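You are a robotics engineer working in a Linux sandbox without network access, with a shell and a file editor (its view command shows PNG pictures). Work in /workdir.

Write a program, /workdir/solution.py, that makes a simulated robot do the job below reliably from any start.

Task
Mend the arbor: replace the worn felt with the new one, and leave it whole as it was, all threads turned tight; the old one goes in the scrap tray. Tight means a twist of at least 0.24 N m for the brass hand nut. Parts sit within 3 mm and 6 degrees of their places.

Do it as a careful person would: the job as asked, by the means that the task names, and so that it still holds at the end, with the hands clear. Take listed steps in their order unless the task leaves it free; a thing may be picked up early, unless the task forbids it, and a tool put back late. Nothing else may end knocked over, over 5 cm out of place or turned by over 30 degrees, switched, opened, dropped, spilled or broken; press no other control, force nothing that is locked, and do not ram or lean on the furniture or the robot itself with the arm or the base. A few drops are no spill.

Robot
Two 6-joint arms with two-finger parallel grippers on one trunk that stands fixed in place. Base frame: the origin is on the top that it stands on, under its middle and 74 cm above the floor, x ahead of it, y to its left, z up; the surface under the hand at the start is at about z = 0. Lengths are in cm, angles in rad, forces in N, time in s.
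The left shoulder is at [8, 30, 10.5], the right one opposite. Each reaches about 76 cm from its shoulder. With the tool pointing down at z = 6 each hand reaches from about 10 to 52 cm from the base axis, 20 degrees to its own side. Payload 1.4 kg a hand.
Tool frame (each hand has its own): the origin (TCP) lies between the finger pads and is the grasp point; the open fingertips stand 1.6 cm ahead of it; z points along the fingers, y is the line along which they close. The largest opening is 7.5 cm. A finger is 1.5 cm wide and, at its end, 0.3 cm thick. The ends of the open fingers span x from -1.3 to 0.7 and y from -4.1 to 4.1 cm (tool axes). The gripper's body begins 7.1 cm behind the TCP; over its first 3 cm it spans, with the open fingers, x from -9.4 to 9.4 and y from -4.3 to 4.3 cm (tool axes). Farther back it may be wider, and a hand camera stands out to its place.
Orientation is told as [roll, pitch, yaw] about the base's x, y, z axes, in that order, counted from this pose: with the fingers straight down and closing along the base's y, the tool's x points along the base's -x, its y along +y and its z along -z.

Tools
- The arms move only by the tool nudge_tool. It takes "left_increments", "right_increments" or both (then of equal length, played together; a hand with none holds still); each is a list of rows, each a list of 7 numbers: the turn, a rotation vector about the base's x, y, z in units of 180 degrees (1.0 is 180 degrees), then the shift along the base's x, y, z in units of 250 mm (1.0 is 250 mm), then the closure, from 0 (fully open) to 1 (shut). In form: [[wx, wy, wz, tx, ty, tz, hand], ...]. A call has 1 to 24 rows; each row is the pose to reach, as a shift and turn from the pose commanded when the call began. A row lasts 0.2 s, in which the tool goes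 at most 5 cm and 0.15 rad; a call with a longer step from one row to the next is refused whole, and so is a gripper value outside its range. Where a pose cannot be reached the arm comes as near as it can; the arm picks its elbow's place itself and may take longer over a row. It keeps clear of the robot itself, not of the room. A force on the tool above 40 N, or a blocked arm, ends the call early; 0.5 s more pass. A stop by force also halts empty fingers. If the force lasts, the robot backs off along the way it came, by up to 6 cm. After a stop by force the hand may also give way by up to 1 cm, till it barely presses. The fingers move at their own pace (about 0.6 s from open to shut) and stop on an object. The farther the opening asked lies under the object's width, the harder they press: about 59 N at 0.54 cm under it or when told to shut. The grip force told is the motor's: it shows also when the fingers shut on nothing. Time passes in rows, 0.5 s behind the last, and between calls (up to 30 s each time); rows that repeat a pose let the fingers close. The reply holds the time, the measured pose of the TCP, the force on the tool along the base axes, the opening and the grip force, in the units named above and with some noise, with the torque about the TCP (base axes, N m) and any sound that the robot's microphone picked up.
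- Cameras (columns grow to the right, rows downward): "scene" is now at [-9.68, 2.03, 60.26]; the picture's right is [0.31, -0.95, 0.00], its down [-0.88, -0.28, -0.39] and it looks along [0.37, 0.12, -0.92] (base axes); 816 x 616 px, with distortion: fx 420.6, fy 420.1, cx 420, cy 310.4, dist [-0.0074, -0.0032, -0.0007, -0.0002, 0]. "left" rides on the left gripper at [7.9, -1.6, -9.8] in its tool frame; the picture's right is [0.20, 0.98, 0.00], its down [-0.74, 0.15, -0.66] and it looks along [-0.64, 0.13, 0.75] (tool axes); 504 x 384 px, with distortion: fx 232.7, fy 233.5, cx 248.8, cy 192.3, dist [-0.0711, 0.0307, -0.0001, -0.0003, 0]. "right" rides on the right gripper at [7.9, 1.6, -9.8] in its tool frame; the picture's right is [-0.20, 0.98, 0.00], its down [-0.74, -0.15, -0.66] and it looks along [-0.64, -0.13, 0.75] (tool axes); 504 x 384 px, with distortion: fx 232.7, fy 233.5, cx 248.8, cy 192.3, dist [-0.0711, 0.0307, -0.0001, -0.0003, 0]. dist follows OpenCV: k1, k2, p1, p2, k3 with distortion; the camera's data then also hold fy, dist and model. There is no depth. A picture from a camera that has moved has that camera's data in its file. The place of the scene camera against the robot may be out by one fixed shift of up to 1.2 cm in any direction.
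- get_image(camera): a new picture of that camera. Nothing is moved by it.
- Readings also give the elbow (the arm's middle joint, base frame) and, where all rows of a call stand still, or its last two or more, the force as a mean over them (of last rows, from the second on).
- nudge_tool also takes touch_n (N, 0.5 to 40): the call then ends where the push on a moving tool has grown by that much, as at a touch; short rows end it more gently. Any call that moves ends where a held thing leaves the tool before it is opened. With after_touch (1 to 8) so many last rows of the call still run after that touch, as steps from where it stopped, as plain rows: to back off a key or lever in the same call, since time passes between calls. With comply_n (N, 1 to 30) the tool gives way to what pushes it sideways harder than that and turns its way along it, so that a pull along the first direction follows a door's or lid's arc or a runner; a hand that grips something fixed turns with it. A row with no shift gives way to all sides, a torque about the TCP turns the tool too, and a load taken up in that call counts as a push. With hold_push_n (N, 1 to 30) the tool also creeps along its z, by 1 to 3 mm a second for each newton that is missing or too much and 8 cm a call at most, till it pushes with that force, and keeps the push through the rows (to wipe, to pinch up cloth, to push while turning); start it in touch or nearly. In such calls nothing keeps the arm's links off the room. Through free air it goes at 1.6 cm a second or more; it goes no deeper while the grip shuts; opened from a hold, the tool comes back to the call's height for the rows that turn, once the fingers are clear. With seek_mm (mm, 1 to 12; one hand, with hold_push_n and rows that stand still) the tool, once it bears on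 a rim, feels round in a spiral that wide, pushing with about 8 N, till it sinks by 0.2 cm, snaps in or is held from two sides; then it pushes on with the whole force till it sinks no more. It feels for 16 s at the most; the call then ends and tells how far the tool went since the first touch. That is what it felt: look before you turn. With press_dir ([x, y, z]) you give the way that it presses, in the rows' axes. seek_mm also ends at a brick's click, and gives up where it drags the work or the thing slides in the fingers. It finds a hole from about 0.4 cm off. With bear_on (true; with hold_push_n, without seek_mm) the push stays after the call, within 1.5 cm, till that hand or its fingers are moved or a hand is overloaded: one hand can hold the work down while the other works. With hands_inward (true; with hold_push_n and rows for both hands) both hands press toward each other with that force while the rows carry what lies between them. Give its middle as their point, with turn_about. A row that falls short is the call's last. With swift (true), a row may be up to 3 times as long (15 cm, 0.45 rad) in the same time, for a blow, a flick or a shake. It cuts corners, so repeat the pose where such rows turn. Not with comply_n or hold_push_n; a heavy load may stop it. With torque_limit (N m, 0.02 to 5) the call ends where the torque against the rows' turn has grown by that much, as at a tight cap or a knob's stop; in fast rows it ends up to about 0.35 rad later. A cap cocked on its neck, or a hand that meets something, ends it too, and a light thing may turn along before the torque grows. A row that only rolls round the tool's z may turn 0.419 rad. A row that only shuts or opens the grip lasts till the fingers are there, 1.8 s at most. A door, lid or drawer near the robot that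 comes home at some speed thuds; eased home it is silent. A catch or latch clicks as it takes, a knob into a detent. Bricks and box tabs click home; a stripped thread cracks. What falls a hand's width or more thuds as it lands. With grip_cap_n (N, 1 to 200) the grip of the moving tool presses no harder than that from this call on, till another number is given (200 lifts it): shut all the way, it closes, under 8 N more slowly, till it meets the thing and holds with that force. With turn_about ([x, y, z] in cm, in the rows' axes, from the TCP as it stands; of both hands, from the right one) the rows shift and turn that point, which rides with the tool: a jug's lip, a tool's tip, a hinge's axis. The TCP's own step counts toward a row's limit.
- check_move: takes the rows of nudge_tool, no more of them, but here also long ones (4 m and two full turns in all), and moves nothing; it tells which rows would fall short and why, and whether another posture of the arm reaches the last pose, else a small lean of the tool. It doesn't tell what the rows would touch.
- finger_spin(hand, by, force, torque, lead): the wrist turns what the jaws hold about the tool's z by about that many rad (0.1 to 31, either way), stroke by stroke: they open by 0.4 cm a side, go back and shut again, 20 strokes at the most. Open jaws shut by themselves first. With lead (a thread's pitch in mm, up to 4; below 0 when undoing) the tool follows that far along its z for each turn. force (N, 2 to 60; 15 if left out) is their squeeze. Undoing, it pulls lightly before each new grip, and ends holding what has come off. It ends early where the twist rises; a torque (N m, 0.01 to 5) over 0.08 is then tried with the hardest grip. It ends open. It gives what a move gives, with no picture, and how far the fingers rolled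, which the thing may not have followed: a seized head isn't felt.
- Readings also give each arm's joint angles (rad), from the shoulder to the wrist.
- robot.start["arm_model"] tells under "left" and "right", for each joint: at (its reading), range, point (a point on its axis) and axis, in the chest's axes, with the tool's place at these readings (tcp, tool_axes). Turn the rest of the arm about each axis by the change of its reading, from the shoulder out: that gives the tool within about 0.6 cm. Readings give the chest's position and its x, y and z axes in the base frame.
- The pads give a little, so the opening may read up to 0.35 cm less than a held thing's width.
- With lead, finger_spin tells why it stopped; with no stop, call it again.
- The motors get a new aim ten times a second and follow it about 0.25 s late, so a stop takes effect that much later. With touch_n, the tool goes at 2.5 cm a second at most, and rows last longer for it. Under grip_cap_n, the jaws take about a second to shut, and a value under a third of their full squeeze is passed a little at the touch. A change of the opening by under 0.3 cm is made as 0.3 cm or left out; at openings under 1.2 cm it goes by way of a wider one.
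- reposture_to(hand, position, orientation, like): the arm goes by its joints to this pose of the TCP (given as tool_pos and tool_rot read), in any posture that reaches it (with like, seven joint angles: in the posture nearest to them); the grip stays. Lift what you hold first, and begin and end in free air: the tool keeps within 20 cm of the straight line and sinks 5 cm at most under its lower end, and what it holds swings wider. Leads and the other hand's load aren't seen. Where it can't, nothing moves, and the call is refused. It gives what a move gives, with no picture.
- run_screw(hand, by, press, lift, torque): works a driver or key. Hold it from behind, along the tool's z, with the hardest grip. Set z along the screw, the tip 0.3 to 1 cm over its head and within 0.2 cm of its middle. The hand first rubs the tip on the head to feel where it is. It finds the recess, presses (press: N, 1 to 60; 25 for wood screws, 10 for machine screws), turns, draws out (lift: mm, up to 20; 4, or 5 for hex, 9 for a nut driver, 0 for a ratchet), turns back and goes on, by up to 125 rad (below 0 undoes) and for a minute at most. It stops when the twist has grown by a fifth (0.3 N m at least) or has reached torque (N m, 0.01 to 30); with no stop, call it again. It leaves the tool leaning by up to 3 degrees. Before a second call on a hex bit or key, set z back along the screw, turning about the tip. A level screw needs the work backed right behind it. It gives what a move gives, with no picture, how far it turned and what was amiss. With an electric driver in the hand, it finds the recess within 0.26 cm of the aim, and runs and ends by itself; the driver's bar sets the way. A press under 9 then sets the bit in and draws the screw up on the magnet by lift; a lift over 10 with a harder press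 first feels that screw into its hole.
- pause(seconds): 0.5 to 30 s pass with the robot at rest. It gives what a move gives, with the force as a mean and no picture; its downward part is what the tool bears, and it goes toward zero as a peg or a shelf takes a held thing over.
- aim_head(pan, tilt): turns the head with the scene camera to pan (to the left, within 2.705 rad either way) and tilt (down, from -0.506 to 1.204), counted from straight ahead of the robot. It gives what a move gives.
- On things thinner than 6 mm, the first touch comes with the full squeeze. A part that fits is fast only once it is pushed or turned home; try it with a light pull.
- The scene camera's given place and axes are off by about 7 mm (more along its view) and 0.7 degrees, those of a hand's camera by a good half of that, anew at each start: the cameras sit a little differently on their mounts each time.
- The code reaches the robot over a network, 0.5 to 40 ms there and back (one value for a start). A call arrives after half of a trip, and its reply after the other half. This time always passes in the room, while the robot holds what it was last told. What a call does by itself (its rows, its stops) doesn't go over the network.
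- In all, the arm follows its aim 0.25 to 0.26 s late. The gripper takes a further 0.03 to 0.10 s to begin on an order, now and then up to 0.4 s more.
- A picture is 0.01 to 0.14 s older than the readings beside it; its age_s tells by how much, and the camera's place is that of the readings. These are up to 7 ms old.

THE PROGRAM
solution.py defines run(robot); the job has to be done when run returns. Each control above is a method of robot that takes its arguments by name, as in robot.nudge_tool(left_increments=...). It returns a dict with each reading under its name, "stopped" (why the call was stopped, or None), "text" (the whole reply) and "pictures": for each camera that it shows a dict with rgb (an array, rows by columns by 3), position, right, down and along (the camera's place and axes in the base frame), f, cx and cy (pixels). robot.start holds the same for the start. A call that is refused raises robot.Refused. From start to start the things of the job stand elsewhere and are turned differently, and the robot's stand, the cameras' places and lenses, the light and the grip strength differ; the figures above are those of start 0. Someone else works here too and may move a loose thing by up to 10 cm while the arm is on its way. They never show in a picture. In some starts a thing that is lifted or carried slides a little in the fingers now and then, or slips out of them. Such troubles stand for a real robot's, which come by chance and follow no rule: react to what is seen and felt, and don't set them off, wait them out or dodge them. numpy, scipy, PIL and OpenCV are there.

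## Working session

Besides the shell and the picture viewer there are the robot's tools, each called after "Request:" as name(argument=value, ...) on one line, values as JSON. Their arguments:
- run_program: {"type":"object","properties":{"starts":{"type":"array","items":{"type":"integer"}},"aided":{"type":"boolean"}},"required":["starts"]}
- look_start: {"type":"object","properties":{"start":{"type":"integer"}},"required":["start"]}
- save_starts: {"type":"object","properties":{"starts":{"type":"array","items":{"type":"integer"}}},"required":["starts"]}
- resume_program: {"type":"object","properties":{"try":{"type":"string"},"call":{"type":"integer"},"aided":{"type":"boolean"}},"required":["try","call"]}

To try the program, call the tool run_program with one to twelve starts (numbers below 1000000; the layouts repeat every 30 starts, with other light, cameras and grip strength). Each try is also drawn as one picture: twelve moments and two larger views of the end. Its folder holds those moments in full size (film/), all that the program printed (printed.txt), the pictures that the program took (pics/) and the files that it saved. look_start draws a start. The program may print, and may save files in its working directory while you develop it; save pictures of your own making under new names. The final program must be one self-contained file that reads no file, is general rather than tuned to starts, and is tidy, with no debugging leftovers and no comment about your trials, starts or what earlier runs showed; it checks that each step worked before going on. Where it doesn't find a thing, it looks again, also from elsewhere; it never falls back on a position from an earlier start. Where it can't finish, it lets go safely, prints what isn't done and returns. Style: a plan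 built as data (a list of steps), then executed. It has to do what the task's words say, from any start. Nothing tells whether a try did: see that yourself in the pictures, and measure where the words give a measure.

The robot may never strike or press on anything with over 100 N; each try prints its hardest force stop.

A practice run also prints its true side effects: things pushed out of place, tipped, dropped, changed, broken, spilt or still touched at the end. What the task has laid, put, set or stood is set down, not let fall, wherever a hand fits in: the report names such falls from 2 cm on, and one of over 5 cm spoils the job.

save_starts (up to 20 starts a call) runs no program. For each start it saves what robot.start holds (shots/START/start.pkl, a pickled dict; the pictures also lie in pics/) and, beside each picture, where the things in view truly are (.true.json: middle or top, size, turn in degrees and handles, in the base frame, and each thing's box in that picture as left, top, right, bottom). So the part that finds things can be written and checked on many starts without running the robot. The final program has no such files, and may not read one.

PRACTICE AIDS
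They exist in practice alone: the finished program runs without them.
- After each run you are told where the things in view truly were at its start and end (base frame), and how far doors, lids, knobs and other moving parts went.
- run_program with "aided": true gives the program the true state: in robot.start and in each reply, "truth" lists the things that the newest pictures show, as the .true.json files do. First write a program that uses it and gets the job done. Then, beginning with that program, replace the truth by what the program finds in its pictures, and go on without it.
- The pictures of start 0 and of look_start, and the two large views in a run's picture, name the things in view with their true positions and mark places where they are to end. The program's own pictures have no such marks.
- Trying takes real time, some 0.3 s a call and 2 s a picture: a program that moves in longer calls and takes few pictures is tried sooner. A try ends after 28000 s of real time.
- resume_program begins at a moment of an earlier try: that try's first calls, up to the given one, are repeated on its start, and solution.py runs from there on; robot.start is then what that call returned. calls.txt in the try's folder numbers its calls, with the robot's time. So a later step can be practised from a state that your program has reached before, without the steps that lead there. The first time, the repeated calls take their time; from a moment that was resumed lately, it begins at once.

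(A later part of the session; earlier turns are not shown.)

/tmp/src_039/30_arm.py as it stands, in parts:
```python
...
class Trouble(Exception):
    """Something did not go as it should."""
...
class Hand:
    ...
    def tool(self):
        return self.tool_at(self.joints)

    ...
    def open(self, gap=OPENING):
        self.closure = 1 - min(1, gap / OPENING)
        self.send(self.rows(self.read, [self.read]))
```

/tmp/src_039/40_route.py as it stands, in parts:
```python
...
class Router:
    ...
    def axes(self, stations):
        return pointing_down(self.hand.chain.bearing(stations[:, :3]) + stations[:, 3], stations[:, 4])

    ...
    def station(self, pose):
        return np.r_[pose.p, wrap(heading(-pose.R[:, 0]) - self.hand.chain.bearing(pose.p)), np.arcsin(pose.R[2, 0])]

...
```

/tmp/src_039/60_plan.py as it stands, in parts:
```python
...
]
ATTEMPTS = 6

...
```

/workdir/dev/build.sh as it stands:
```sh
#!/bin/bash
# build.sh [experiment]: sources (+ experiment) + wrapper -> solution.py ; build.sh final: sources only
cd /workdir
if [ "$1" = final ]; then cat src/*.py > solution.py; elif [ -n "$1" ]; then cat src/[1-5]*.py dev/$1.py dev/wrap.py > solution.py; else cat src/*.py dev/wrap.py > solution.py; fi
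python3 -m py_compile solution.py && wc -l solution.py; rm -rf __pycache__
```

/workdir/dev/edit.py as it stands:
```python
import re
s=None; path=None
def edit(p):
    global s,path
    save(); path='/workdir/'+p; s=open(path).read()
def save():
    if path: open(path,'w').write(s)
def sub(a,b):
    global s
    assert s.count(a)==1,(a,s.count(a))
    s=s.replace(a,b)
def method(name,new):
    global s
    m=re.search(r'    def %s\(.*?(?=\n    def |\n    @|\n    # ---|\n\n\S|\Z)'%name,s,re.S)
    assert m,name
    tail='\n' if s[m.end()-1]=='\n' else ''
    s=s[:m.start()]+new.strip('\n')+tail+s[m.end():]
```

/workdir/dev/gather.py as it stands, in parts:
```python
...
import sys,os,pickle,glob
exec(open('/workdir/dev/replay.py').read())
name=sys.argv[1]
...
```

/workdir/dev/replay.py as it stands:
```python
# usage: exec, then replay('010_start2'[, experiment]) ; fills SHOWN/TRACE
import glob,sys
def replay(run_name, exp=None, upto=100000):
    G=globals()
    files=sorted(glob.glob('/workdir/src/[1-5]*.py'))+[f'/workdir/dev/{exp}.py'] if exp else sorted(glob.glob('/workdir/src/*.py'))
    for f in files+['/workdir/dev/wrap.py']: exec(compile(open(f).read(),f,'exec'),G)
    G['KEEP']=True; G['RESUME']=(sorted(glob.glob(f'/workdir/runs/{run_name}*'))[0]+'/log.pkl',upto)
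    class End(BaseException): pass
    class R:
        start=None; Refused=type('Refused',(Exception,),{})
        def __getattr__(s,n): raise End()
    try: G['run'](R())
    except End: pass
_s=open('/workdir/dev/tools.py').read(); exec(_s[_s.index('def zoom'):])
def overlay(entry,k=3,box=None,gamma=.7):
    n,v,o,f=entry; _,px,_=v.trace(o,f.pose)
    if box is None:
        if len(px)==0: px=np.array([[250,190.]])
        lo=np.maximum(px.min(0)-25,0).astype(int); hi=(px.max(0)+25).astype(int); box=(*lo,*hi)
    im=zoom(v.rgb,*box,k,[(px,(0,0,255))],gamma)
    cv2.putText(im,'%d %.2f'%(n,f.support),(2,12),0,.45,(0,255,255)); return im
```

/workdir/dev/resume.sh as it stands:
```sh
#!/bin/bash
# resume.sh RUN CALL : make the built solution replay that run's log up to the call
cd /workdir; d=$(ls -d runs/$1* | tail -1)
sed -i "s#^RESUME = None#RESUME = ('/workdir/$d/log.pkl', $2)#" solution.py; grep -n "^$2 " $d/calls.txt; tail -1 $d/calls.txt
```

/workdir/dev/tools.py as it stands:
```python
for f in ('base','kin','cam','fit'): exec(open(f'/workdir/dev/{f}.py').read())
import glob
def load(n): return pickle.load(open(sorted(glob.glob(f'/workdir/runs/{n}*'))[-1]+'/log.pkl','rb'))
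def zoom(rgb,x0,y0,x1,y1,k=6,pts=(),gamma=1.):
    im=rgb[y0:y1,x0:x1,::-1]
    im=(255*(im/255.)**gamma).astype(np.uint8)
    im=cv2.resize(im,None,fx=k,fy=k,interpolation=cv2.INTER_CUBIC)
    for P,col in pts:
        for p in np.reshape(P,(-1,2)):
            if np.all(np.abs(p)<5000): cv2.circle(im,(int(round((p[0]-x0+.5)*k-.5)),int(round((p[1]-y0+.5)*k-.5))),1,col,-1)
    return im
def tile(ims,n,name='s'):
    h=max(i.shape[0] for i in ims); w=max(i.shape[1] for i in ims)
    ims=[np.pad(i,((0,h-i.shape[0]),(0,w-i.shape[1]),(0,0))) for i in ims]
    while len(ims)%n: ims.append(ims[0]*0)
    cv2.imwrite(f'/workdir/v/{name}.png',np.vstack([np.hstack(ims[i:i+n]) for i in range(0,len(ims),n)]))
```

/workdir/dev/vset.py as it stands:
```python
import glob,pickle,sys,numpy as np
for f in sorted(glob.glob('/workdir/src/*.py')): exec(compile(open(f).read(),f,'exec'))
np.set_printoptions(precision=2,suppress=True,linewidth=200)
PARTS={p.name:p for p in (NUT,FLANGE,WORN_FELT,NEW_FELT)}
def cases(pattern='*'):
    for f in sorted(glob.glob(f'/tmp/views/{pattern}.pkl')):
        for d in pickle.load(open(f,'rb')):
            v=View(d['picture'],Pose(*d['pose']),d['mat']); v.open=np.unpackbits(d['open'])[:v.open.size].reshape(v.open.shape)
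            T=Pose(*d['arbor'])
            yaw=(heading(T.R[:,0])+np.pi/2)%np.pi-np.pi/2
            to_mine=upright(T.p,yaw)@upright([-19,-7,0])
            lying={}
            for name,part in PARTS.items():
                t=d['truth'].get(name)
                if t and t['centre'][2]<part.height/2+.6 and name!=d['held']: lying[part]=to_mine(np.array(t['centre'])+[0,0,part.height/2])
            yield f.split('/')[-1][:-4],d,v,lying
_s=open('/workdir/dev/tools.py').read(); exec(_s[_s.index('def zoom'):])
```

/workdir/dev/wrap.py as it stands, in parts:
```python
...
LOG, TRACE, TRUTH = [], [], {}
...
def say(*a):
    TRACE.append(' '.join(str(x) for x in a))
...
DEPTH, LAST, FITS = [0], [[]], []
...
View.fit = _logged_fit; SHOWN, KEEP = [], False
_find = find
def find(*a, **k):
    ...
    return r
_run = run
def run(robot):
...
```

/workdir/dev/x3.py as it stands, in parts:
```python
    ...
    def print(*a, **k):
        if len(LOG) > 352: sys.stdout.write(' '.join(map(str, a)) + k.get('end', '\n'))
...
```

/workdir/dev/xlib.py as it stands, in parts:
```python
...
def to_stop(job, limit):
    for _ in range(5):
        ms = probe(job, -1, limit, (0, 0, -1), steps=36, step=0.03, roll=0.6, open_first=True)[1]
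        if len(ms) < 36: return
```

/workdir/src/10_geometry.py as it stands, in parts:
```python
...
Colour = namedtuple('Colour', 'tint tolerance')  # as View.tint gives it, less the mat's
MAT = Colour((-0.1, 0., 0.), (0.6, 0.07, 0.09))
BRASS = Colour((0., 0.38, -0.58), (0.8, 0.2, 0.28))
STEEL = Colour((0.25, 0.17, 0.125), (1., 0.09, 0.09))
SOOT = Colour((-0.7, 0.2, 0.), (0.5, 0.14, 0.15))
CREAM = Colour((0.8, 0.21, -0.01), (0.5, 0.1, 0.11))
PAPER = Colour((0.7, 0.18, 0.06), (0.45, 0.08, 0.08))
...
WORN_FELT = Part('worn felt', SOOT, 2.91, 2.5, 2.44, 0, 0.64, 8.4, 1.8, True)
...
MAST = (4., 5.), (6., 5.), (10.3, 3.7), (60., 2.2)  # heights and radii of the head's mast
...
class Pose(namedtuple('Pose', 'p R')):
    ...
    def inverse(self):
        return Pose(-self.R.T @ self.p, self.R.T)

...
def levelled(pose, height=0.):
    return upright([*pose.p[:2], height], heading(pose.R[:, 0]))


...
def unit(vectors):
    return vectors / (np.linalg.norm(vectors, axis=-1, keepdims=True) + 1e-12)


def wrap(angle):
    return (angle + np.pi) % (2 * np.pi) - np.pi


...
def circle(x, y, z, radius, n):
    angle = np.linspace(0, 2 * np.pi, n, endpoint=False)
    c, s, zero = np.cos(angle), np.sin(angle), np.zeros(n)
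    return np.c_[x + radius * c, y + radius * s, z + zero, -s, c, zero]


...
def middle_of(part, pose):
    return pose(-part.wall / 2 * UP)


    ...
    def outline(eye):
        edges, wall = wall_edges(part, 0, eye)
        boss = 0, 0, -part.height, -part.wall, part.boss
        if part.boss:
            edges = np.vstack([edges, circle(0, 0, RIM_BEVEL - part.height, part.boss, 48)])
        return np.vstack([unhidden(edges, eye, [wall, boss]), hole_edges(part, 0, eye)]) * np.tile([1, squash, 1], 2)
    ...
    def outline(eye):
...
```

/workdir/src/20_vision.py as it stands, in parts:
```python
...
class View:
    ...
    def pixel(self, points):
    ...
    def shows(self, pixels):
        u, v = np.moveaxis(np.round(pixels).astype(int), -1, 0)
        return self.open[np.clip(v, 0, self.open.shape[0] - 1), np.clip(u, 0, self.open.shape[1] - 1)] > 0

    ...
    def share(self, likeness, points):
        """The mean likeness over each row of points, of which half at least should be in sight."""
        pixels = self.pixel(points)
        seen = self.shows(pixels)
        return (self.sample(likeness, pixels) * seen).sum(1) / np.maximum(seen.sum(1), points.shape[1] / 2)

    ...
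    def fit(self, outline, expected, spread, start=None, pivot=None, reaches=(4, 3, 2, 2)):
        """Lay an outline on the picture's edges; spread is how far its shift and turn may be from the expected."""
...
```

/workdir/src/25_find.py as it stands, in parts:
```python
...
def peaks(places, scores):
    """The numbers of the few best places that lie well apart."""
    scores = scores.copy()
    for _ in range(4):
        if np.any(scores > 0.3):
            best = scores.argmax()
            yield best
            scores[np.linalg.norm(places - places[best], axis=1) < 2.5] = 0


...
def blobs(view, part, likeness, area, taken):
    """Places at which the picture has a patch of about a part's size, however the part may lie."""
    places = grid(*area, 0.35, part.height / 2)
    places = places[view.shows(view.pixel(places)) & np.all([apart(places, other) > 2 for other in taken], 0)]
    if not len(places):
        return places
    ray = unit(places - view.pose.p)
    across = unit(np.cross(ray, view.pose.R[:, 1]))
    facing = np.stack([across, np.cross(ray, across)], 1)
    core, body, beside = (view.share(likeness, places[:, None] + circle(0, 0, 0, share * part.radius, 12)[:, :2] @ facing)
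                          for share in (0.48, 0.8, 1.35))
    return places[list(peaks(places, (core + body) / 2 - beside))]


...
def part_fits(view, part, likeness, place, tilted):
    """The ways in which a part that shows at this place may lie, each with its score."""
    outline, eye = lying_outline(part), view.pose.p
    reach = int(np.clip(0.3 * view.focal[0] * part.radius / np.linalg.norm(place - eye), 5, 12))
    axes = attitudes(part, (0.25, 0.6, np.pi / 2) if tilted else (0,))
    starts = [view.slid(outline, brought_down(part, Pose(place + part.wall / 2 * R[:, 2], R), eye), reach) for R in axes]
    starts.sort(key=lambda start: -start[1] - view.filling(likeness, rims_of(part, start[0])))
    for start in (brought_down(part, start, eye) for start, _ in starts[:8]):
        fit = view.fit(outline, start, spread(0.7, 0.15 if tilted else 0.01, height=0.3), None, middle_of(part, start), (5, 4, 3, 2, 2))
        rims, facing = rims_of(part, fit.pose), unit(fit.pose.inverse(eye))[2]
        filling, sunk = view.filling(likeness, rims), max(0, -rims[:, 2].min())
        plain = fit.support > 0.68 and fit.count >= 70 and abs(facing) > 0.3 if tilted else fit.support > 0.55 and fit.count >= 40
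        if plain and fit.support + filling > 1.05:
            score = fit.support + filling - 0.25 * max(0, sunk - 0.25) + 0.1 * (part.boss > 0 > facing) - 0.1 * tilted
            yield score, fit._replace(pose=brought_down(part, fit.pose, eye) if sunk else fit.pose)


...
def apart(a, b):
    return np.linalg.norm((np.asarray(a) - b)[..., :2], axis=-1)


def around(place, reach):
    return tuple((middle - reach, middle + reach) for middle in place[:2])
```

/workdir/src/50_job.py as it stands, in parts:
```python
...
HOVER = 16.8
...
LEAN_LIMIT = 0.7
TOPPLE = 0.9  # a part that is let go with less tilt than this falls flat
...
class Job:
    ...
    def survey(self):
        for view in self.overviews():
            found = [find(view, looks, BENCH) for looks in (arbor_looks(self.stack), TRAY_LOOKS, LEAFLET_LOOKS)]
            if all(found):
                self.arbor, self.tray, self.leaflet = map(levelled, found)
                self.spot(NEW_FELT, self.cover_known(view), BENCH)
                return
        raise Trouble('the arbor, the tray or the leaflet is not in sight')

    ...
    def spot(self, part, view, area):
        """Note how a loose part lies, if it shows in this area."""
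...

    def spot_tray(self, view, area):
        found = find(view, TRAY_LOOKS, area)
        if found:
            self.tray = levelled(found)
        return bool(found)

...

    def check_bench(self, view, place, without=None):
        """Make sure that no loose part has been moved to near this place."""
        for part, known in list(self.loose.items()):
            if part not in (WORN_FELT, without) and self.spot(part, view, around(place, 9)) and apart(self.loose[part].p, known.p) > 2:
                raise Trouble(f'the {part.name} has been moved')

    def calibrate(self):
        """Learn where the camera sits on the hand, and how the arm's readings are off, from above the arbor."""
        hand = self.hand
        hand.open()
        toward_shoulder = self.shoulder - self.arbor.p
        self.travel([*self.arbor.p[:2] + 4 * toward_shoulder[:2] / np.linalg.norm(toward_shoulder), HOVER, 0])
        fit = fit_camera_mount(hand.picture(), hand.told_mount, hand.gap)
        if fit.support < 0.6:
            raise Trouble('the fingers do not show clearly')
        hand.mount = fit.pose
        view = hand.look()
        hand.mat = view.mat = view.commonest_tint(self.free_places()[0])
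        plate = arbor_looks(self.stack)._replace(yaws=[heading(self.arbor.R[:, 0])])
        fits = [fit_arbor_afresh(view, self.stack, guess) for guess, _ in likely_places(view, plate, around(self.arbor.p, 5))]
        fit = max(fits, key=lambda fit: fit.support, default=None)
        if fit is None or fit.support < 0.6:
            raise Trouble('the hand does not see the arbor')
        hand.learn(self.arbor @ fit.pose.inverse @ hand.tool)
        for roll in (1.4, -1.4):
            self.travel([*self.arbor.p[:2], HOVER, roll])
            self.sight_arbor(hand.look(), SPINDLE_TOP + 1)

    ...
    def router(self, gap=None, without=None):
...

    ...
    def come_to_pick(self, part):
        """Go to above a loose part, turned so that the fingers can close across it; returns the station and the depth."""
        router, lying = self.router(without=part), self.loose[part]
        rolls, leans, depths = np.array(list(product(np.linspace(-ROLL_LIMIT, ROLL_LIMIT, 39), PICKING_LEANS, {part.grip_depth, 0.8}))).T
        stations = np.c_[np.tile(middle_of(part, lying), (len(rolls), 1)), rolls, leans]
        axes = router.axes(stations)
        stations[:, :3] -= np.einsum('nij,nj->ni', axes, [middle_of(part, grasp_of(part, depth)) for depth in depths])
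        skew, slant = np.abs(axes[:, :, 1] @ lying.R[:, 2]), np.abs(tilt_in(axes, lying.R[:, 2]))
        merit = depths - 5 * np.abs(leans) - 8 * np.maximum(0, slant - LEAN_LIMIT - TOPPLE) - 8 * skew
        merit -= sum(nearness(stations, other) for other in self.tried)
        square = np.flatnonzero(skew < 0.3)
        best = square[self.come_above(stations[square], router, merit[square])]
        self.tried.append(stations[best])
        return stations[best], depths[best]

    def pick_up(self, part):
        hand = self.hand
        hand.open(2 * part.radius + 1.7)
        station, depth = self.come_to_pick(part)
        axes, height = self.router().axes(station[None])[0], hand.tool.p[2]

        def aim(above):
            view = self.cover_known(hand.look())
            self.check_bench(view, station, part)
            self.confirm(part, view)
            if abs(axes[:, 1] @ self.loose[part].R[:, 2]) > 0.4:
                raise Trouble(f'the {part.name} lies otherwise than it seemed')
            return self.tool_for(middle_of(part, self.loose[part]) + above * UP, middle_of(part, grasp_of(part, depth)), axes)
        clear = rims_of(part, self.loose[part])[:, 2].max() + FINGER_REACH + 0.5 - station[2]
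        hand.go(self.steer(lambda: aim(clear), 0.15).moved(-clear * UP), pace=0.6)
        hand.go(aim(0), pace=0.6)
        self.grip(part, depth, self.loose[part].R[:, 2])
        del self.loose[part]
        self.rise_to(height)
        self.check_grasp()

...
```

```bash
cd /workdir; python3 - <<'E'
exec(open('dev/edit.py').read())
edit('src/10_geometry.py')
sub("BRASS = Colour((0., 0.38, -0.58), (0.8, 0.2, 0.28))","BRASS = Colour((-0.2, 0.38, -0.58), (1.1, 0.2, 0.28))")
sub("STEEL = Colour((0.25, 0.17, 0.125), (1., 0.09, 0.09))","STEEL = Colour((0.3, 0.17, 0.125), (1.3, 0.09, 0.09))")
sub("SOOT = Colour((-0.7, 0.2, 0.), (0.5, 0.14, 0.15))","SOOT = Colour((-0.95, 0.22, 0.), (0.8, 0.12, 0.12))")
sub("CREAM = Colour((0.8, 0.21, -0.01), (0.5, 0.1, 0.11))","CREAM = Colour((0.7, 0.21, -0.01), (0.6, 0.1, 0.11))")
edit('src/25_find.py')
sub("""    places = places[view.shows(view.pixel(places)) & np.all([apart(places, other) > 2 for other in taken], 0)]
""","""    for other, room in (([0, 0, 0], MAST[0][1] + 1), *((place, 2) for place in taken)):
        places = places[apart(places, other) > room]
    places = places[view.shows(view.pixel(places))]
""")
sub("for _ in range(4):\n        if np.any","for _ in range(5):\n        if np.any")
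sub("""        plain = fit.support > 0.68 and fit.count >= 70 and abs(facing) > 0.3 if tilted else fit.support > 0.55 and fit.count >= 40
        if plain and fit.support + filling > 1.05:
""","""        shown = fit.count / len(outline(fit.pose.inverse(eye)))
        plain = fit.support > 0.68 and shown > 0.65 and abs(facing) > 0.3 if tilted else fit.support > 0.55 and shown > 0.45
        if plain and fit.support + filling > 0.95:
""")
save()
E
python3 /tmp/b2.py '03[79]*' 4 > /tmp/o1 2>&1 & python3 /tmp/b2.py '036*' 3 > /tmp/o2 2>&1; wait; cat /tmp/o1 /tmp/o2
```

```text
FALSE 037_start17 87 left worn felt [22.88 29.77  2.51] 0 None brass hand nut
miss 037_start17 136 scene new felt [22.87 29.69  1.3 ] 0
miss 037_start17 162 scene new felt [22.87 29.69  1.3 ] 0
FALSE 039_start17 7 left worn felt [22.96 29.83  2.5 ] 0 None None
FALSE 039_start17 94 left worn felt [22.51 29.64  2.51] 0 None brass hand nut
TILT 039_start17 210 left brass hand nut 0 180
FALSE 039_start19 13 left worn felt [ 2.38 10.59  2.53] 0 None None
FALSE 039_start19 32 left worn felt [ 2.82 10.51  2.95] 2 None None
FALSE 039_start19 56 left worn felt [ 2.42 10.59  2.51] 0 None None
FALSE 039_start19 86 left worn felt [ 2.48 10.59  2.51] 0 None None
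FALSE 039_start20 156 left worn felt [ 15.21 -12.42   2.63] 0 [ 15.   -10.53   1.7 ] None
FALSE 039_start20 158 left worn felt [ 15.41 -13.35   2.51] 0 [ 15.   -10.53   1.7 ] None
Counter({'none': 933, 'hit': 271, 'odd': 28, 'false': 9, 'miss': 2, 'tilt': 1}) [0.2  0.81 1.48]
FALSE 036_start12 96 left worn felt [24.59  0.55  2.51] 0 None None
TILT 036_start18 195 left brass hand nut 180 0
FALSE 036_start19 26 left worn felt [2.54 9.38 2.5 ] 0 None None
FALSE 036_start19 62 left worn felt [2.5  9.32 2.51] 0 None None
miss 036_start2 118 scene steel flange [28.88 -1.36  0.6 ] 0
miss 036_start2 170 scene steel flange [28.88 -1.36  0.6 ] 0
miss 036_start2 179 scene steel flange [28.88 -1.36  0.6 ] 0
miss 036_start2 188 scene steel flange [28.88 -1.36  0.6 ] 0
miss 036_start2 197 scene steel flange [28.88 -1.36  0.6 ] 0
miss 036_start2 206 scene steel flange [28.88 -1.36  0.6 ] 0
Counter({'none': 882, 'hit': 188, 'miss': 6, 'false': 3, 'tilt': 1, 'odd': 0}) [0.14 0.84 1.47]
```

```bash
cd /workdir; python3 /tmp/c6.py 036_start18:195:n 039_start20:156:w 039_start20:158:w 039_start17:210:n 037_start20:148:f 037_start17:135:w | sed 's/np.float64//g'
```

```text
036_start18 195 brass hand nut [32.02 -5.45  1.  ] 0 blobs [[32.87 -6.35  0.95]] all [[33.0, -6.0, 1.0]]
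    False [(1.64)] [(1.0, 49, 0.81, 0, -0.05), (0.71, 82, 0.84, 180, -0.05)]
    True [] [(1.0, 52, 0.8, 4, 0.13), (1.0, 48, 0.78, 4, 0.15), (1.0, 49, 0.81, 3, 0.17)]
039_start20 156 worn felt [ 15.   -10.53   1.7 ] 0 blobs [[ 14.8  -13.53   1.25]
 [ 16.2  -10.73   1.25]] all [[15.0, -16.0, 1.0], [16.0, -18.0, 1.0], [15.0, -13.0, 1.0], [16.0, -21.0, 1.0], [16.0, -11.0, 1.0]]
    False [1.15] [(0.75, 72, 0.4, 0, 0.12)]
    True [] [(0.82, 67, 0.38, 1, 0.66), (0.64, 70, 0.43, 9, 0.19), (0.6, 68, 0.44, 8, 0.28)]
039_start20 158 worn felt [ 15.   -10.53   1.7 ] 0 blobs [[ 15.15 -11.78   1.25]] all [[17.0, -21.0, 1.0], [16.0, -18.0, 1.0], [15.0, -15.0, 1.0], [15.0, -12.0, 1.0]]
    False [1.0] [(0.65, 63, 0.34, 0, -0.03)]
    True [] [(0.55, 47, 0.31, 35, 0.12), (0.54, 48, 0.3, 35, -0.11), (0.53, 53, 0.26, 32, 0.1)]
039_start17 210 brass hand nut [18.08 26.88  1.  ] 180 blobs [[17.88 27.03  0.95]] all [[18.0, 27.0, 1.0], [12.0, 34.0, 1.0], [26.0, 35.0, 1.0]]
    False [(1.33)] [(0.74, 117, 0.72, 0, -0.75), (0.52, 161, 0.72, 180, -0.35)]
    True [(1.25)] [(0.69, 115, 0.69, 4, -0.39), (0.67, 115, 0.69, 4, -0.36), (0.63, 160, 0.7, 176, 0.0)]
037_start20 148 steel flange [ 0.51 13.5   0.6 ] 0 blobs [[-0.04 13.3   0.55]] all [[5.0, 22.0, 1.0], [28.0, -9.0, 1.0], [-0.0, 13.0, 1.0], [25.0, -8.0, 1.0], [2.0, -6.0, 1.0]]
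    False [1.05] [(0.81, 84, 0.24, 0, -0.24)]
    True [0.95, 0.97, 0.95, 0.96, 0.95, 0.95, 0.96] [(0.82, 84, 0.24, 1, -0.1), (0.82, 84, 0.24, 1, -0.05), (0.82, 84, 0.24, 1, -0.04)]
037_start17 135 worn felt [24.64 -0.7   1.9 ] 13 blobs [[24.09 -1.25  1.25]
 [26.54 -0.55  1.25]] all [[24.0, -1.0, 1.0], [28.0, -1.0, 1.0], [-0.0, -6.0, 1.0], [25.0, 1.0, 1.0]]
    False [] [(0.32, 117, 0.47, 0, -0.28)]
    True [1.31, 1.31, 1.35, 1.33, 1.31] [(0.78, 118, 0.67, 12, 0.17), (0.76, 118, 0.67, 12, 0.16), (0.75, 118, 0.66, 12, 0.16)]
```

View /workdir/v/a.png

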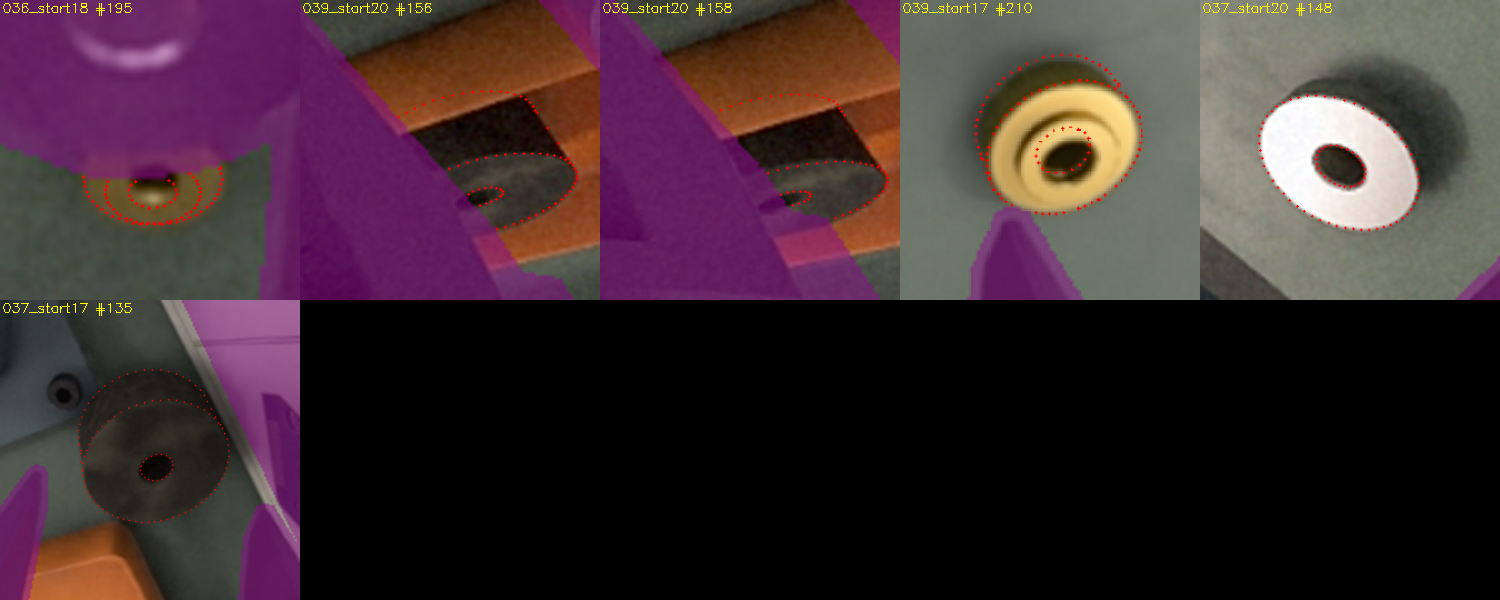

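```bash
cd /workdir; python3 - <<'E'
exec(open('dev/edit.py').read())
edit('src/25_find.py')
sub("""        shown = fit.count / len(outline(fit.pose.inverse(eye)))
        plain = fit.support > 0.68 and shown > 0.65 and abs(facing) > 0.3 if tilted else fit.support > 0.55 and shown > 0.45
        if plain and fit.support + filling > 0.95:
""","""        shown = view.shows(view.pixel(rims)).mean()
        plain = fit.support > 0.68 and shown > 0.7 and abs(facing) > 0.3 if tilted else fit.support > 0.5 and shown > 0.55
        if plain and filling > 0.2 and fit.support + filling > 0.95:
""")
edit('src/50_job.py')
sub("self.arbor, self.tray, self.leaflet = map(levelled, found)","self.arbor, self.tray, self.leaflet = found")
method('spot','''    def spot(self, part, view, area, thorough=True):
        """Note how a loose part lies, if it shows in this area."""
        found = find_part(view, part, area, [pose.p for other, pose in self.loose.items() if other is not part], thorough)
        if found:
            self.loose[part] = found
        return bool(found)
''')
sub("self.tray = levelled(found)","self.tray = found")
method('check_bench','''    def check_bench(self, view, place, without=None):
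        """Make sure that no loose part has been moved to near this place."""
        for part, known in list(self.loose.items()):
            if part not in (WORN_FELT, without) and self.spot(part, view, around(place, 9), False):
                if apart(self.loose[part].p, known.p) > 2:
                    raise Trouble(f'the {part.name} has been moved')
                self.loose[part] = known
''')
sub("self.arbor.p[:2] + 4 * toward_shoulder[:2] / np.linalg.norm(toward_shoulder), HOVER, 0])","(self.arbor.p + 4 * unit(self.shoulder - self.arbor.p))[:2], HOVER, 0])")
sub("        toward_shoulder = self.shoulder - self.arbor.p\n","")
sub("""        merit = depths - 5 * np.abs(leans) - 8 * np.maximum(0, slant - LEAN_LIMIT - TOPPLE) - 8 * skew
""","""        facing = np.abs(axes @ unit(self.hand.mount.p) @ lying.R[:, 2])
        merit = depths - 5 * np.abs(leans) - 8 * np.maximum(0, slant - LEAN_LIMIT - TOPPLE) - 8 * skew + 5 * np.minimum(facing, 0.5)
""")
sub("""        axes, height = self.router().axes(station[None])[0], hand.tool.p[2]
""","""        axes, height, seeming = self.router().axes(station[None])[0], hand.tool.p[2], self.loose[part].R[:, 2]
""")
sub("""            if abs(axes[:, 1] @ self.loose[part].R[:, 2]) > 0.4:
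""","""            agreement = seeming @ self.loose[part].R[:, 2]
            if (agreement if part.boss else abs(agreement)) < 0.93:
""")
edit('src/60_plan.py')
sub("ATTEMPTS = 6","ATTEMPTS = 12")
edit('dev/wrap.py')
i=s.index('_find = find'); j=s.index('_run = run')
s=s[:i]+'''_find_part = find_part
def find_part(*a, **k):
    n = len(FITS); r = _find_part(*a, **k)
    if len(FITS) > n and (r or a[4]): say(' ' * DEPTH[0] + ' find', a[1].name, r and '%s axis%s' % (middle_of(a[1], r), r.R[:, 2]), sorted(FITS[n:])[::-1][:3], len(FITS) - n)
    return r
'''+s[j:]
save()
E
grep -n "levelled" src/*.py; dev/build.sh; python3 /tmp/b2.py '03[79]*' 7 > /tmp/o1 2>&1 & python3 /tmp/b2.py '036*' 5 > /tmp/o2 2>&1; wait; cat /tmp/o1 /tmp/o2
```

```text
src/10_geometry.py:98:def levelled(pose, height=0.):
src/25_find.py:47:            best, best_score = levelled(fit.pose), fit.support + score
1659 solution.py
miss 037_start17 136 scene new felt [22.87 29.69  1.3 ] 0
miss 037_start17 162 scene new felt [22.87 29.69  1.3 ] 0
TILT 039_start17 210 left brass hand nut 0 180
FALSE 039_start20 156 left worn felt [ 15.21 -12.42   2.63] 0 [ 15.   -10.53   1.7 ] None
Counter({'none': 594, 'hit': 186, 'odd': 28, 'miss': 2, 'tilt': 1, 'false': 1}) [0.22 0.87 1.56]
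FALSE 036_start12 90 left worn felt [24.57  0.52  2.51] 0 None brass hand nut
FALSE 036_start17 7 left worn felt [22.86 27.95  2.89] 2 None None
FALSE 036_start17 87 left worn felt [22.61 27.7   2.98] 2 None brass hand nut
miss 036_start2 118 scene steel flange [28.88 -1.36  0.6 ] 0
miss 036_start2 170 scene steel flange [28.88 -1.36  0.6 ] 0
miss 036_start2 179 scene steel flange [28.88 -1.36  0.6 ] 0
miss 036_start2 188 scene steel flange [28.88 -1.36  0.6 ] 0
miss 036_start2 197 scene steel flange [28.88 -1.36  0.6 ] 0
miss 036_start2 206 scene steel flange [28.88 -1.36  0.6 ] 0
Counter({'none': 541, 'hit': 106, 'miss': 6, 'false': 3, 'odd': 0}) [0.14 0.8  1.15]
```

```bash
cd /workdir; python3 - <<'E'
exec(open('dev/edit.py').read())
edit('src/25_find.py')
sub("""        if plain and filling > 0.2 and fit.support + filling > 0.95:
""","""        face = fit.pose(circle(0, 0, 0 if facing > 0 else -part.wall, 0.75 * part.radius, 16)[:, :3])
        if plain and view.share(likeness, face[None])[0] > 0.3 and fit.support + filling > 0.95:
""")
save()
E
dev/build.sh; python3 /tmp/b2.py '03[79]*' 7 > /tmp/o1 2>&1 & python3 /tmp/b2.py '036*' 5 > /tmp/o2 2>&1; wait; cat /tmp/o1 /tmp/o2; sed -n '/#20[3-6] /p' runs/039_start17/trace.txt | cut -c1-150; grep -n "^20[3-7] " runs/039_start17/calls.txt
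```

```text
1660 solution.py
miss 037_start17 136 scene new felt [22.87 29.69  1.3 ] 0
miss 037_start17 162 scene new felt [22.87 29.69  1.3 ] 0
TILT 039_start17 210 left brass hand nut 0 180
FALSE 039_start20 156 left worn felt [ 15.21 -12.42   2.63] 0 [ 15.   -10.53   1.7 ] None
Counter({'none': 594, 'hit': 186, 'odd': 28, 'miss': 2, 'tilt': 1, 'false': 1}) [0.23 0.8  1.43]
miss 036_start2 118 scene steel flange [28.88 -1.36  0.6 ] 0
miss 036_start2 170 scene steel flange [28.88 -1.36  0.6 ] 0
miss 036_start2 179 scene steel flange [28.88 -1.36  0.6 ] 0
miss 036_start2 188 scene steel flange [28.88 -1.36  0.6 ] 0
miss 036_start2 197 scene steel flange [28.88 -1.36  0.6 ] 0
miss 036_start2 206 scene steel flange [28.88 -1.36  0.6 ] 0
Counter({'none': 544, 'hit': 106, 'miss': 6, 'odd': 0}) [0.13 0.79 1.2 ]
  #203 t339 n4 d [ 0.05  0.01 -1.96] w-0.00 -> [17.21 19.75  2.23] yaw-0.157 F [-0.2, -0.6, 1.1] Mz 0.01 gap 5.31
  #204 pic left
  #205 t340 n1 d [-0.05  0.06 -0.15] w-0.00 -> [17.22 19.79  2.05] yaw-0.157 F [0.4, 0.5, 1.4] Mz -0.03 gap 5.31
   #206 t342 n1 d [0. 0. 0.] w0.00 -> [17.18 19.8   2.01] yaw-0.160 F [1.0, -0.1, 1.5] Mz -0.02 gap 3.48
203:203 339.4 s nudge_tool
204:204 339.4 s get_image
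205:205 340.1 s nudge_tool
206:206 341.6 s nudge_tool
207:207 343.8 s nudge_tool
```

Request:
run_program(starts=[17,20,22], aided=true)

```text
start 17: the program ran to its end; ended at 603 s after 360 calls; force stops 0; side effects: none; picture: runs/040_start17/film.png
truly, at the start (base frame, cm): new felt middle [22.9, 29.7, 1.3], turned 160.0 degrees; steel flange middle [19.0, 7.0, 11.5], turned -90.0 degrees; brass hand nut middle [19.0, 7.0, 12.9], turned -90.0 degrees; worn felt middle [19.0, 7.0, 9.7], turned -90.0 degrees; tray top [15.0, -10.0, 0.4], turned -90.0 degrees; dial gauge middle [23.0, 50.0, 6.2], turned -90.0 degrees; leaflet middle [37.7, -2.5, 13.3], turned -80.0 degrees; gauge holder middle [23.0, 50.0, 2.4], turned -90.0 degrees; scrap tray middle [15.0, -10.0, 1.5], turned -90.0 degrees; black clamp knob middle [9.0, 45.0, 1.1], turned 90.0 degrees; leaflet middle [41.9, 68.0, 13.3], turned -90.0 degrees; blue gauge arm middle [10.4, 53.0, 1.2], turned -86.0 degrees
truly, at the end (base frame, cm): new felt middle [19.0, 7.0, 9.6], turned 72.0 degrees; steel flange middle [19.0, 7.0, 11.4], turned -93.0 degrees; brass hand nut middle [19.0, 7.0, 12.9], turned -160.0 degrees; worn felt middle [14.6, -10.4, 1.7], turned -106.0 degrees; tray top [15.0, -10.0, 0.4], turned -90.0 degrees; leaflet middle [37.7, -2.5, 13.3], turned -80.0 degrees; scrap tray middle [15.0, -10.0, 1.5], turned -90.0 degrees; black clamp knob middle [9.0, 45.0, 1.1], turned 90.0 degrees
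The arbor is mended.
calls 361 real 664 cpu 26 troubles []

start 20: the program ran to its end; ended at 619 s after 361 calls; force stops 0; side effects: none; picture: runs/040_start20/film.png
truly, at the start (base frame, cm): new felt middle [9.9, 10.1, 1.3], turned 120.0 degrees; steel flange middle [19.0, 7.0, 11.5], turned -90.0 degrees; brass hand nut middle [19.0, 7.0, 12.9], turned -90.0 degrees; worn felt middle [19.0, 7.0, 9.7], turned -90.0 degrees; tray top [15.0, -10.0, 0.4], turned -90.0 degrees; leaflet middle [42.3, 9.7, 13.3], turned -86.0 degrees; gauge holder middle [23.0, 50.0, 2.4], turned -90.0 degrees; black clamp knob middle [9.0, 45.0, 1.1], turned 90.0 degrees; blue gauge arm middle [10.4, 53.0, 1.2], turned -86.0 degrees; scrap tray middle [15.0, -10.0, 1.5], turned -90.0 degrees; leaflet middle [41.9, 68.0, 13.3], turned -90.0 degrees; granite gauge stand middle [18.0, 68.0, 9.1], turned -90.0 degrees
truly, at the end (base frame, cm): new felt middle [19.0, 7.0, 9.6], turned -162.0 degrees; steel flange middle [19.0, 7.0, 11.4], turned -44.0 degrees; brass hand nut middle [19.0, 7.0, 12.9], turned -162.0 degrees; worn felt middle [15.2, -10.1, 1.7], turned -129.0 degrees; tray top [15.0, -10.0, 0.4], turned -90.0 degrees; scrap tray middle [15.0, -10.0, 1.5], turned -90.0 degrees; leaflet middle [42.3, 9.7, 13.3], turned -86.0 degrees; black clamp knob middle [9.0, 45.0, 1.1], turned 90.0 degrees
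screw the nut down: the part slipped out of the fingers
The arbor is mended.
calls 362 real 656 cpu 24 troubles ['TROUBLE in pick_up the part slipped out of the fingers [(0.57, 160), (0.15, 75), (0.13, 10']

start 22: the program ran to its end; ended at 629 s after 383 calls; force stops 0; side effects: none; picture: runs/040_start22/film.png
truly, at the start (base frame, cm): new felt middle [1.0, 15.0, 1.3], turned -156.0 degrees; steel flange middle [19.0, 7.0, 11.5], turned -90.0 degrees; brass hand nut middle [19.0, 7.0, 12.9], turned -90.0 degrees; worn felt middle [19.0, 7.0, 9.7], turned -90.0 degrees; tray top [15.0, -10.0, 0.4], turned -90.0 degrees; leaflet middle [45.2, 15.1, 13.3], turned -94.0 degrees; dial gauge middle [23.0, 50.0, 6.2], turned -90.0 degrees; gauge holder middle [23.0, 50.0, 2.4], turned -90.0 degrees; black clamp knob middle [9.0, 45.0, 1.1], turned 90.0 degrees; blue gauge arm middle [10.4, 53.0, 1.2], turned -86.0 degrees; scrap tray middle [15.0, -10.0, 1.5], turned -90.0 degrees; leaflet middle [41.9, 68.0, 13.3], turned -90.0 degrees; granite gauge stand middle [18.0, 68.0, 9.1], turned -90.0 degrees
truly, at the end (base frame, cm): new felt middle [19.0, 7.0, 9.6], turned -54.0 degrees; steel flange middle [19.0, 7.0, 11.4], turned -100.0 degrees; brass hand nut middle [19.0, 7.0, 12.9], turned -136.0 degrees; worn felt middle [15.4, -10.1, 1.7], turned -107.0 degrees; tray top [15.0, -10.0, 0.4], turned -90.0 degrees; scrap tray middle [15.0, -10.0, 1.5], turned -90.0 degrees; leaflet middle [45.2, 15.1, 13.3], turned -94.0 degrees; black clamp knob middle [9.0, 45.0, 1.1], turned 90.0 degrees
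put the flange back: the steel flange is not where it should be
The arbor is mended.
calls 384 real 682 cpu 25 troubles ['TROUBLE in steer the steel flange is not where it should be [(0.98, 84), (0.14, 56), (0.1,']
```

```bash
cd /workdir; n=$(grep -n "left the tool" runs/040_start20/trace.txt | head -1 | cut -d: -f1); sed -n "$((n-8)),$((n+12))p" runs/040_start20/trace.txt | cut -c1-230; echo; n=$(grep -n "TROUBLE" runs/040_start22/trace.txt | head -1 | cut -d: -f1); sed -n "$((n-8)),$((n+14))p" runs/040_start22/trace.txt | cut -c1-230
```

```text
   #192 t327 n11 d [ 0.05 -0.1   0.16] w-0.00 -> [18.75 19.6   4.34] yaw-0.290 F [-0.6, 0.7, 0.3] Mz -0.04 gap 5.3
   #193 pic left
   find brass hand nut [18.76 19.03  1.21] axis[ 0. -0.  1.] [(0.91, 116), (0.59, 160)] 2
  #194 t329 n4 d [ 0.01 -0.02 -1.94] w-0.00 -> [18.86 19.6   2.54] yaw-0.288 F [2.8, -4.1, 0.8] Mz 0.07 gap 5.3
  #195 pic left
  find brass hand nut [18.75 19.03  1.21] axis[-0. -0.  1.] [(0.89, 116), (0.57, 160), (0.15, 75)] 4
  #196 t330 n1 d [-0.09  0.01 -0.14] w-0.00 -> [18.74 19.65  2.39] yaw-0.297 F [-0.2, 0.6, 0.6] Mz -0.05 gap 5.3
   #197 t331 n1 d [0. 0. 0.] w0.00 -> [18.74 19.67  2.35] yaw-0.295 F [-0.1, -0.4, 1.9] Mz 0.04 gap 3.5
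  #198 t333 n6 d [-0.05  0.04  5.71] w0.00 -> [18.75 19.71  6.78] yaw-0.291 F [0.6, -0.3, 0.4] Mz 0.02 gap 0.0 stopped in row 5 (left hand): the held thing left the tool; the commanded pose is now the measured one
  TROUBLE in pick_up the part slipped out of the fingers [(0.57, 160), (0.15, 75), (0.13, 108)]
recover .
   #199 t334 n1 d [0. 0. 0.] w0.00 -> [18.77 19.74  6.78] yaw-0.291 F [0.3, -0.1, -1.0] Mz 0.03 gap 4.91
  #200 t335 n1 d [0. 0. 0.] w0.00 -> [18.76 19.72  6.78] yaw-0.293 F [0.2, -0.4, -1.1] Mz -0.02 gap 7.5
  #201 t336 n2 d [-0.01  0.01  1.09] w0.00 -> [18.69 19.72  7.82] yaw-0.293 F [-1.0, 0.8, -1.8] Mz -0.07 gap 7.5
 #202 pic left [('brass', [18.9, 19.2, 1.0], 0)]
 find brass hand nut [18.66 18.86  1.21] axis[ 0. -0.  1.] [(0.89, 120), (0.61, 163), (0.22, 65)] 6
pick_up brass hand nut
  #203 t337 n1 d [0. 0. 0.] w0.00 -> [18.71 19.76  7.83] yaw-0.291 F [0.1, -0.2, -1.3] Mz 0.0 gap 5.3
 come_to_pick brass hand nut
  come_above array . array
    #205 t340 n8 d [-0.08 -0.51  0.09] w1.00 -> [18.76 19.21  8.02] yaw0.701 F [0.7, -1.5, 0.7] Mz -0.07 gap 5.3

  come_above array . array
    #169 t296 n14 d [ 9.33 12.84 -9.37] w1.02 -> [28.16 19.42  7.97] yaw-0.101 F [-1.5, 0.6, -0.9] Mz -0.01 gap 6.08
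  come_above = .
 come_to_pick = ([27.73 19.94  1.85  0.41  0.  ],0.85)
   #170 pic left
   find steel flange [27.96 20.08  0.59] axis[0. 0. 1.] [(0.98, 84)] 1
   #171 t300 n15 d [ 0.14  0.3  -4.47] w0.01 -> [28.27 19.82  3.44] yaw-0.086 F [0.4, -0.8, -0.2] Mz -0.01 gap 6.08
   #172 pic left [('steel', [25.3, 14.8, 0.6], 0)]
   TROUBLE in steer the steel flange is not where it should be [(0.98, 84), (0.14, 56), (0.1, 48)]
recover .
  #173 t301 n1 d [0. 0. 0.] w0.00 -> [28.26 19.81  3.44] yaw-0.087 F [0.4, -0.7, 1.0] Mz -0.02 gap 7.49
  #174 t303 n5 d [-0.06  0.02  4.44] w0.00 -> [28.1  19.85  7.64] yaw-0.089 F [-0.8, 0.2, -1.1] Mz -0.02 gap 7.49
 #175 pic left
 find steel flange [24.81 15.12  0.59] axis[ 0. -0.  1.] [(0.95, 84), (0.57, 14), (0.33, 36)] 5
pick_up steel flange
  #176 t304 n1 d [0. 0. 0.] w0.00 -> [28.17 19.85  7.84] yaw-0.084 F [-0.9, 0.1, -0.6] Mz -0.01 gap 5.89
 come_to_pick steel flange
  come_above array . array
    #178 t306 n3 d [-3.29 -5.23  0.12] w0.16 -> [24.93 14.55  7.99] yaw0.073 F [-3.8, 3.3, -2.8] Mz -0.04 gap 5.89
  come_above = .
 come_to_pick = ([24.67 15.1   1.85  0.81  0.  ],0.85)
   #179 pic left
   find brass hand nut [18.94 19.94  1.21] axis[0. 0. 1.] [(0.63, 120), (0.42, 165)] 2
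```

```bash
cd /workdir; cat > /tmp/rp.py <<'E'
import sys
exec(open('/workdir/dev/replay.py').read())
replay(sys.argv[1],upto=int(sys.argv[2])); print('\n'.join(l[:200] for l in TRACE[-int(sys.argv[3]):]))
E
python3 /tmp/rp.py 039_start17 209 6; python3 /tmp/rp.py 039_start20 94 6
```

```text
 34, in call
    assert s.old[len(LOG)][0] == name, (len(LOG), name, s.old[len(LOG)][0]); r = s.old[len(LOG)][2]
           ^^^^^^^^^^^^^^^^^^^^^^^^^^
AssertionError: (146, 'get_image', 'nudge_tool')

calls 146 real 29 cpu 25 troubles []
   find new felt [22.17 29.91  1.29] axis[ 0. -0.  1.] [(0.97, 117), (0.09, 100)] 2
   #143 t256 n11 d [-0.09 -0.12  0.38] w0.09 -> [22.8  29.87  2.37] yaw0.351 F [0.6, -0.6, 0.6] Mz 0.03 gap 7.51
   #144 pic left
   find new felt [22.15 29.83  1.3 ] axis[ 0.   -0.01  1.  ] [(0.93, 117), (0.16, 116), (0.11, 95)] 3
   #145 t257 n13 d [-0.22 -0.18  2.45] w0.09 -> [22.74 29.77  2.25] yaw0.347 F [0.1, 0.4, 1.0] Mz -0.03 gap 7.51
Traceback (most recent call last):
  File "/workdir/dev/wrap.py", line 95, in run
    _run(Logged(robot))
    ~~~~^^^^^^^^^^^^^^^
  File "/workdir/src/60_plan.py", line 38, in run
    if not carry_out
unscrew the nut and lay it aside: the part slipped out of the fingers
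calls 95 real 13 cpu 12 troubles ['TROUBLE in come_above the part slipped out of the fingers []']
 come_above array . array
   #92 t186 n9 d [ 0.09 11.84 -9.41] w-0.42 -> [17.56 17.17 16.78] yaw0.799 F [0.3, -1.4, 1.9] Mz 0.08 gap 0.0 heard: thud stopped in row 6 (left hand): the held thing left the tool; the commanded pos
   TROUBLE in come_above the part slipped out of the fingers []
recover .
   #93 t187 n1 d [0. 0. 0.] w0.00 -> [17.56 17.17 16.79] yaw0.799 F [-0.3, 0.2, -0.2] Mz 0.01 gap 4.95
  #94 t188 n1 d [0. 0. 0.] w0.00 -> [17.55 17.16 16.79] yaw0.799 F [-0.3, 0.7, -0.1] Mz -0.02 gap 7.5
```

```bash
cd /workdir; dev/build.sh; dev/resume.sh 039_start20 94
```

```text
1660 solution.py
94:94 187.9 s nudge_tool
188 308.9 s nudge_tool
```

Request:
resume_program(try="039_start20", call=94, aided=true)

```text
start 20: the program ran to its end; ended at 338 s after 98 calls; force stops 0; side effects: none; picture: runs/041_start20/film.png
truly, at the start (base frame, cm): new felt middle [9.9, 10.1, 1.3], turned 120.0 degrees; steel flange middle [19.0, 7.0, 11.5], turned -90.0 degrees; brass hand nut middle [19.0, 7.0, 12.9], turned -90.0 degrees; worn felt middle [19.0, 7.0, 9.7], turned -90.0 degrees; tray top [15.0, -10.0, 0.4], turned -90.0 degrees; leaflet middle [42.3, 9.7, 13.3], turned -86.0 degrees; gauge holder middle [23.0, 50.0, 2.4], turned -90.0 degrees; black clamp knob middle [9.0, 45.0, 1.1], turned 90.0 degrees; blue gauge arm middle [10.4, 53.0, 1.2], turned -86.0 degrees; scrap tray middle [15.0, -10.0, 1.5], turned -90.0 degrees; leaflet middle [41.9, 68.0, 13.3], turned -90.0 degrees; granite gauge stand middle [18.0, 68.0, 9.1], turned -90.0 degrees
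truly, at the end (base frame, cm): new felt middle [9.9, 10.1, 1.3], turned 120.0 degrees; steel flange middle [19.0, 7.0, 11.5], turned -90.0 degrees; brass hand nut middle [21.3, 20.5, 1.8], turned 13.0 degrees; worn felt middle [19.0, 7.0, 9.7], turned -90.0 degrees; tray top [15.0, -10.0, 0.4], turned -90.0 degrees; leaflet middle [42.3, 9.7, 13.3], turned -86.0 degrees; black clamp knob middle [9.0, 45.0, 1.1], turned 90.0 degrees; dial gauge middle [23.0, 50.0, 6.2], turned -90.0 degrees; gauge holder middle [23.0, 50.0, 2.4], turned -90.0 degrees; scrap tray middle [15.0, -10.0, 1.5], turned -90.0 degrees; blue gauge arm middle [10.4, 53.0, 1.2], turned -86.0 degrees
unscrew the nut and lay it aside: the part slipped out of the fingers
unscrew the nut and lay it aside: the brass hand nut lies slanted in the fingers
unscrew the nut and lay it aside: the brass hand nut is not where it should be
unscrew the nut and lay it aside: the brass hand nut lies otherwise than it seemed
unscrew the nut and lay it aside: the brass hand nut is not where it should be
unscrew the nut and lay it aside: the brass hand nut is not where it should be
unscrew the nut and lay it aside: the brass hand nut lies otherwise than it seemed
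unscrew the nut and lay it aside: the brass hand nut lies otherwise than it seemed
unscrew the nut and lay it aside: the brass hand nut lies otherwise than it seemed
unscrew the nut and lay it aside: the brass hand nut lies otherwise than it seemed
unscrew the nut and lay it aside: the brass hand nut lies otherwise than it seemed
unscrew the nut and lay it aside: the brass hand nut is not where it should be
Not done: unscrew the nut and lay it aside; take off the flange and lay it aside; put the worn felt in the scrap tray; put the new felt on the spindle; put the flange back; screw the nut down; tighten the nut; take the hand away
calls 193 real 148 cpu 53 troubles ['TROUBLE in come_above the part slipped out of the fingers []', 'TROUBLE in set_down the brass hand nut is not where it should be [(0.52, 116), (0.57, 160)', 'TROUBLE in steer the brass hand nut lies otherwise than it seemed [(0.56, 162), (0.52, 162', 'TROUBLE in steer the brass hand nut is not where it should be [(0.34, 161), (0.26, 124), (', 'TROUBLE in steer the brass hand nut is not where it should be [(0.38, 157), (0.23, 116), (', 'TROUBLE in steer the brass hand nut lies otherwise than it seemed [(0.58, 119), (0.55, 139']
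```

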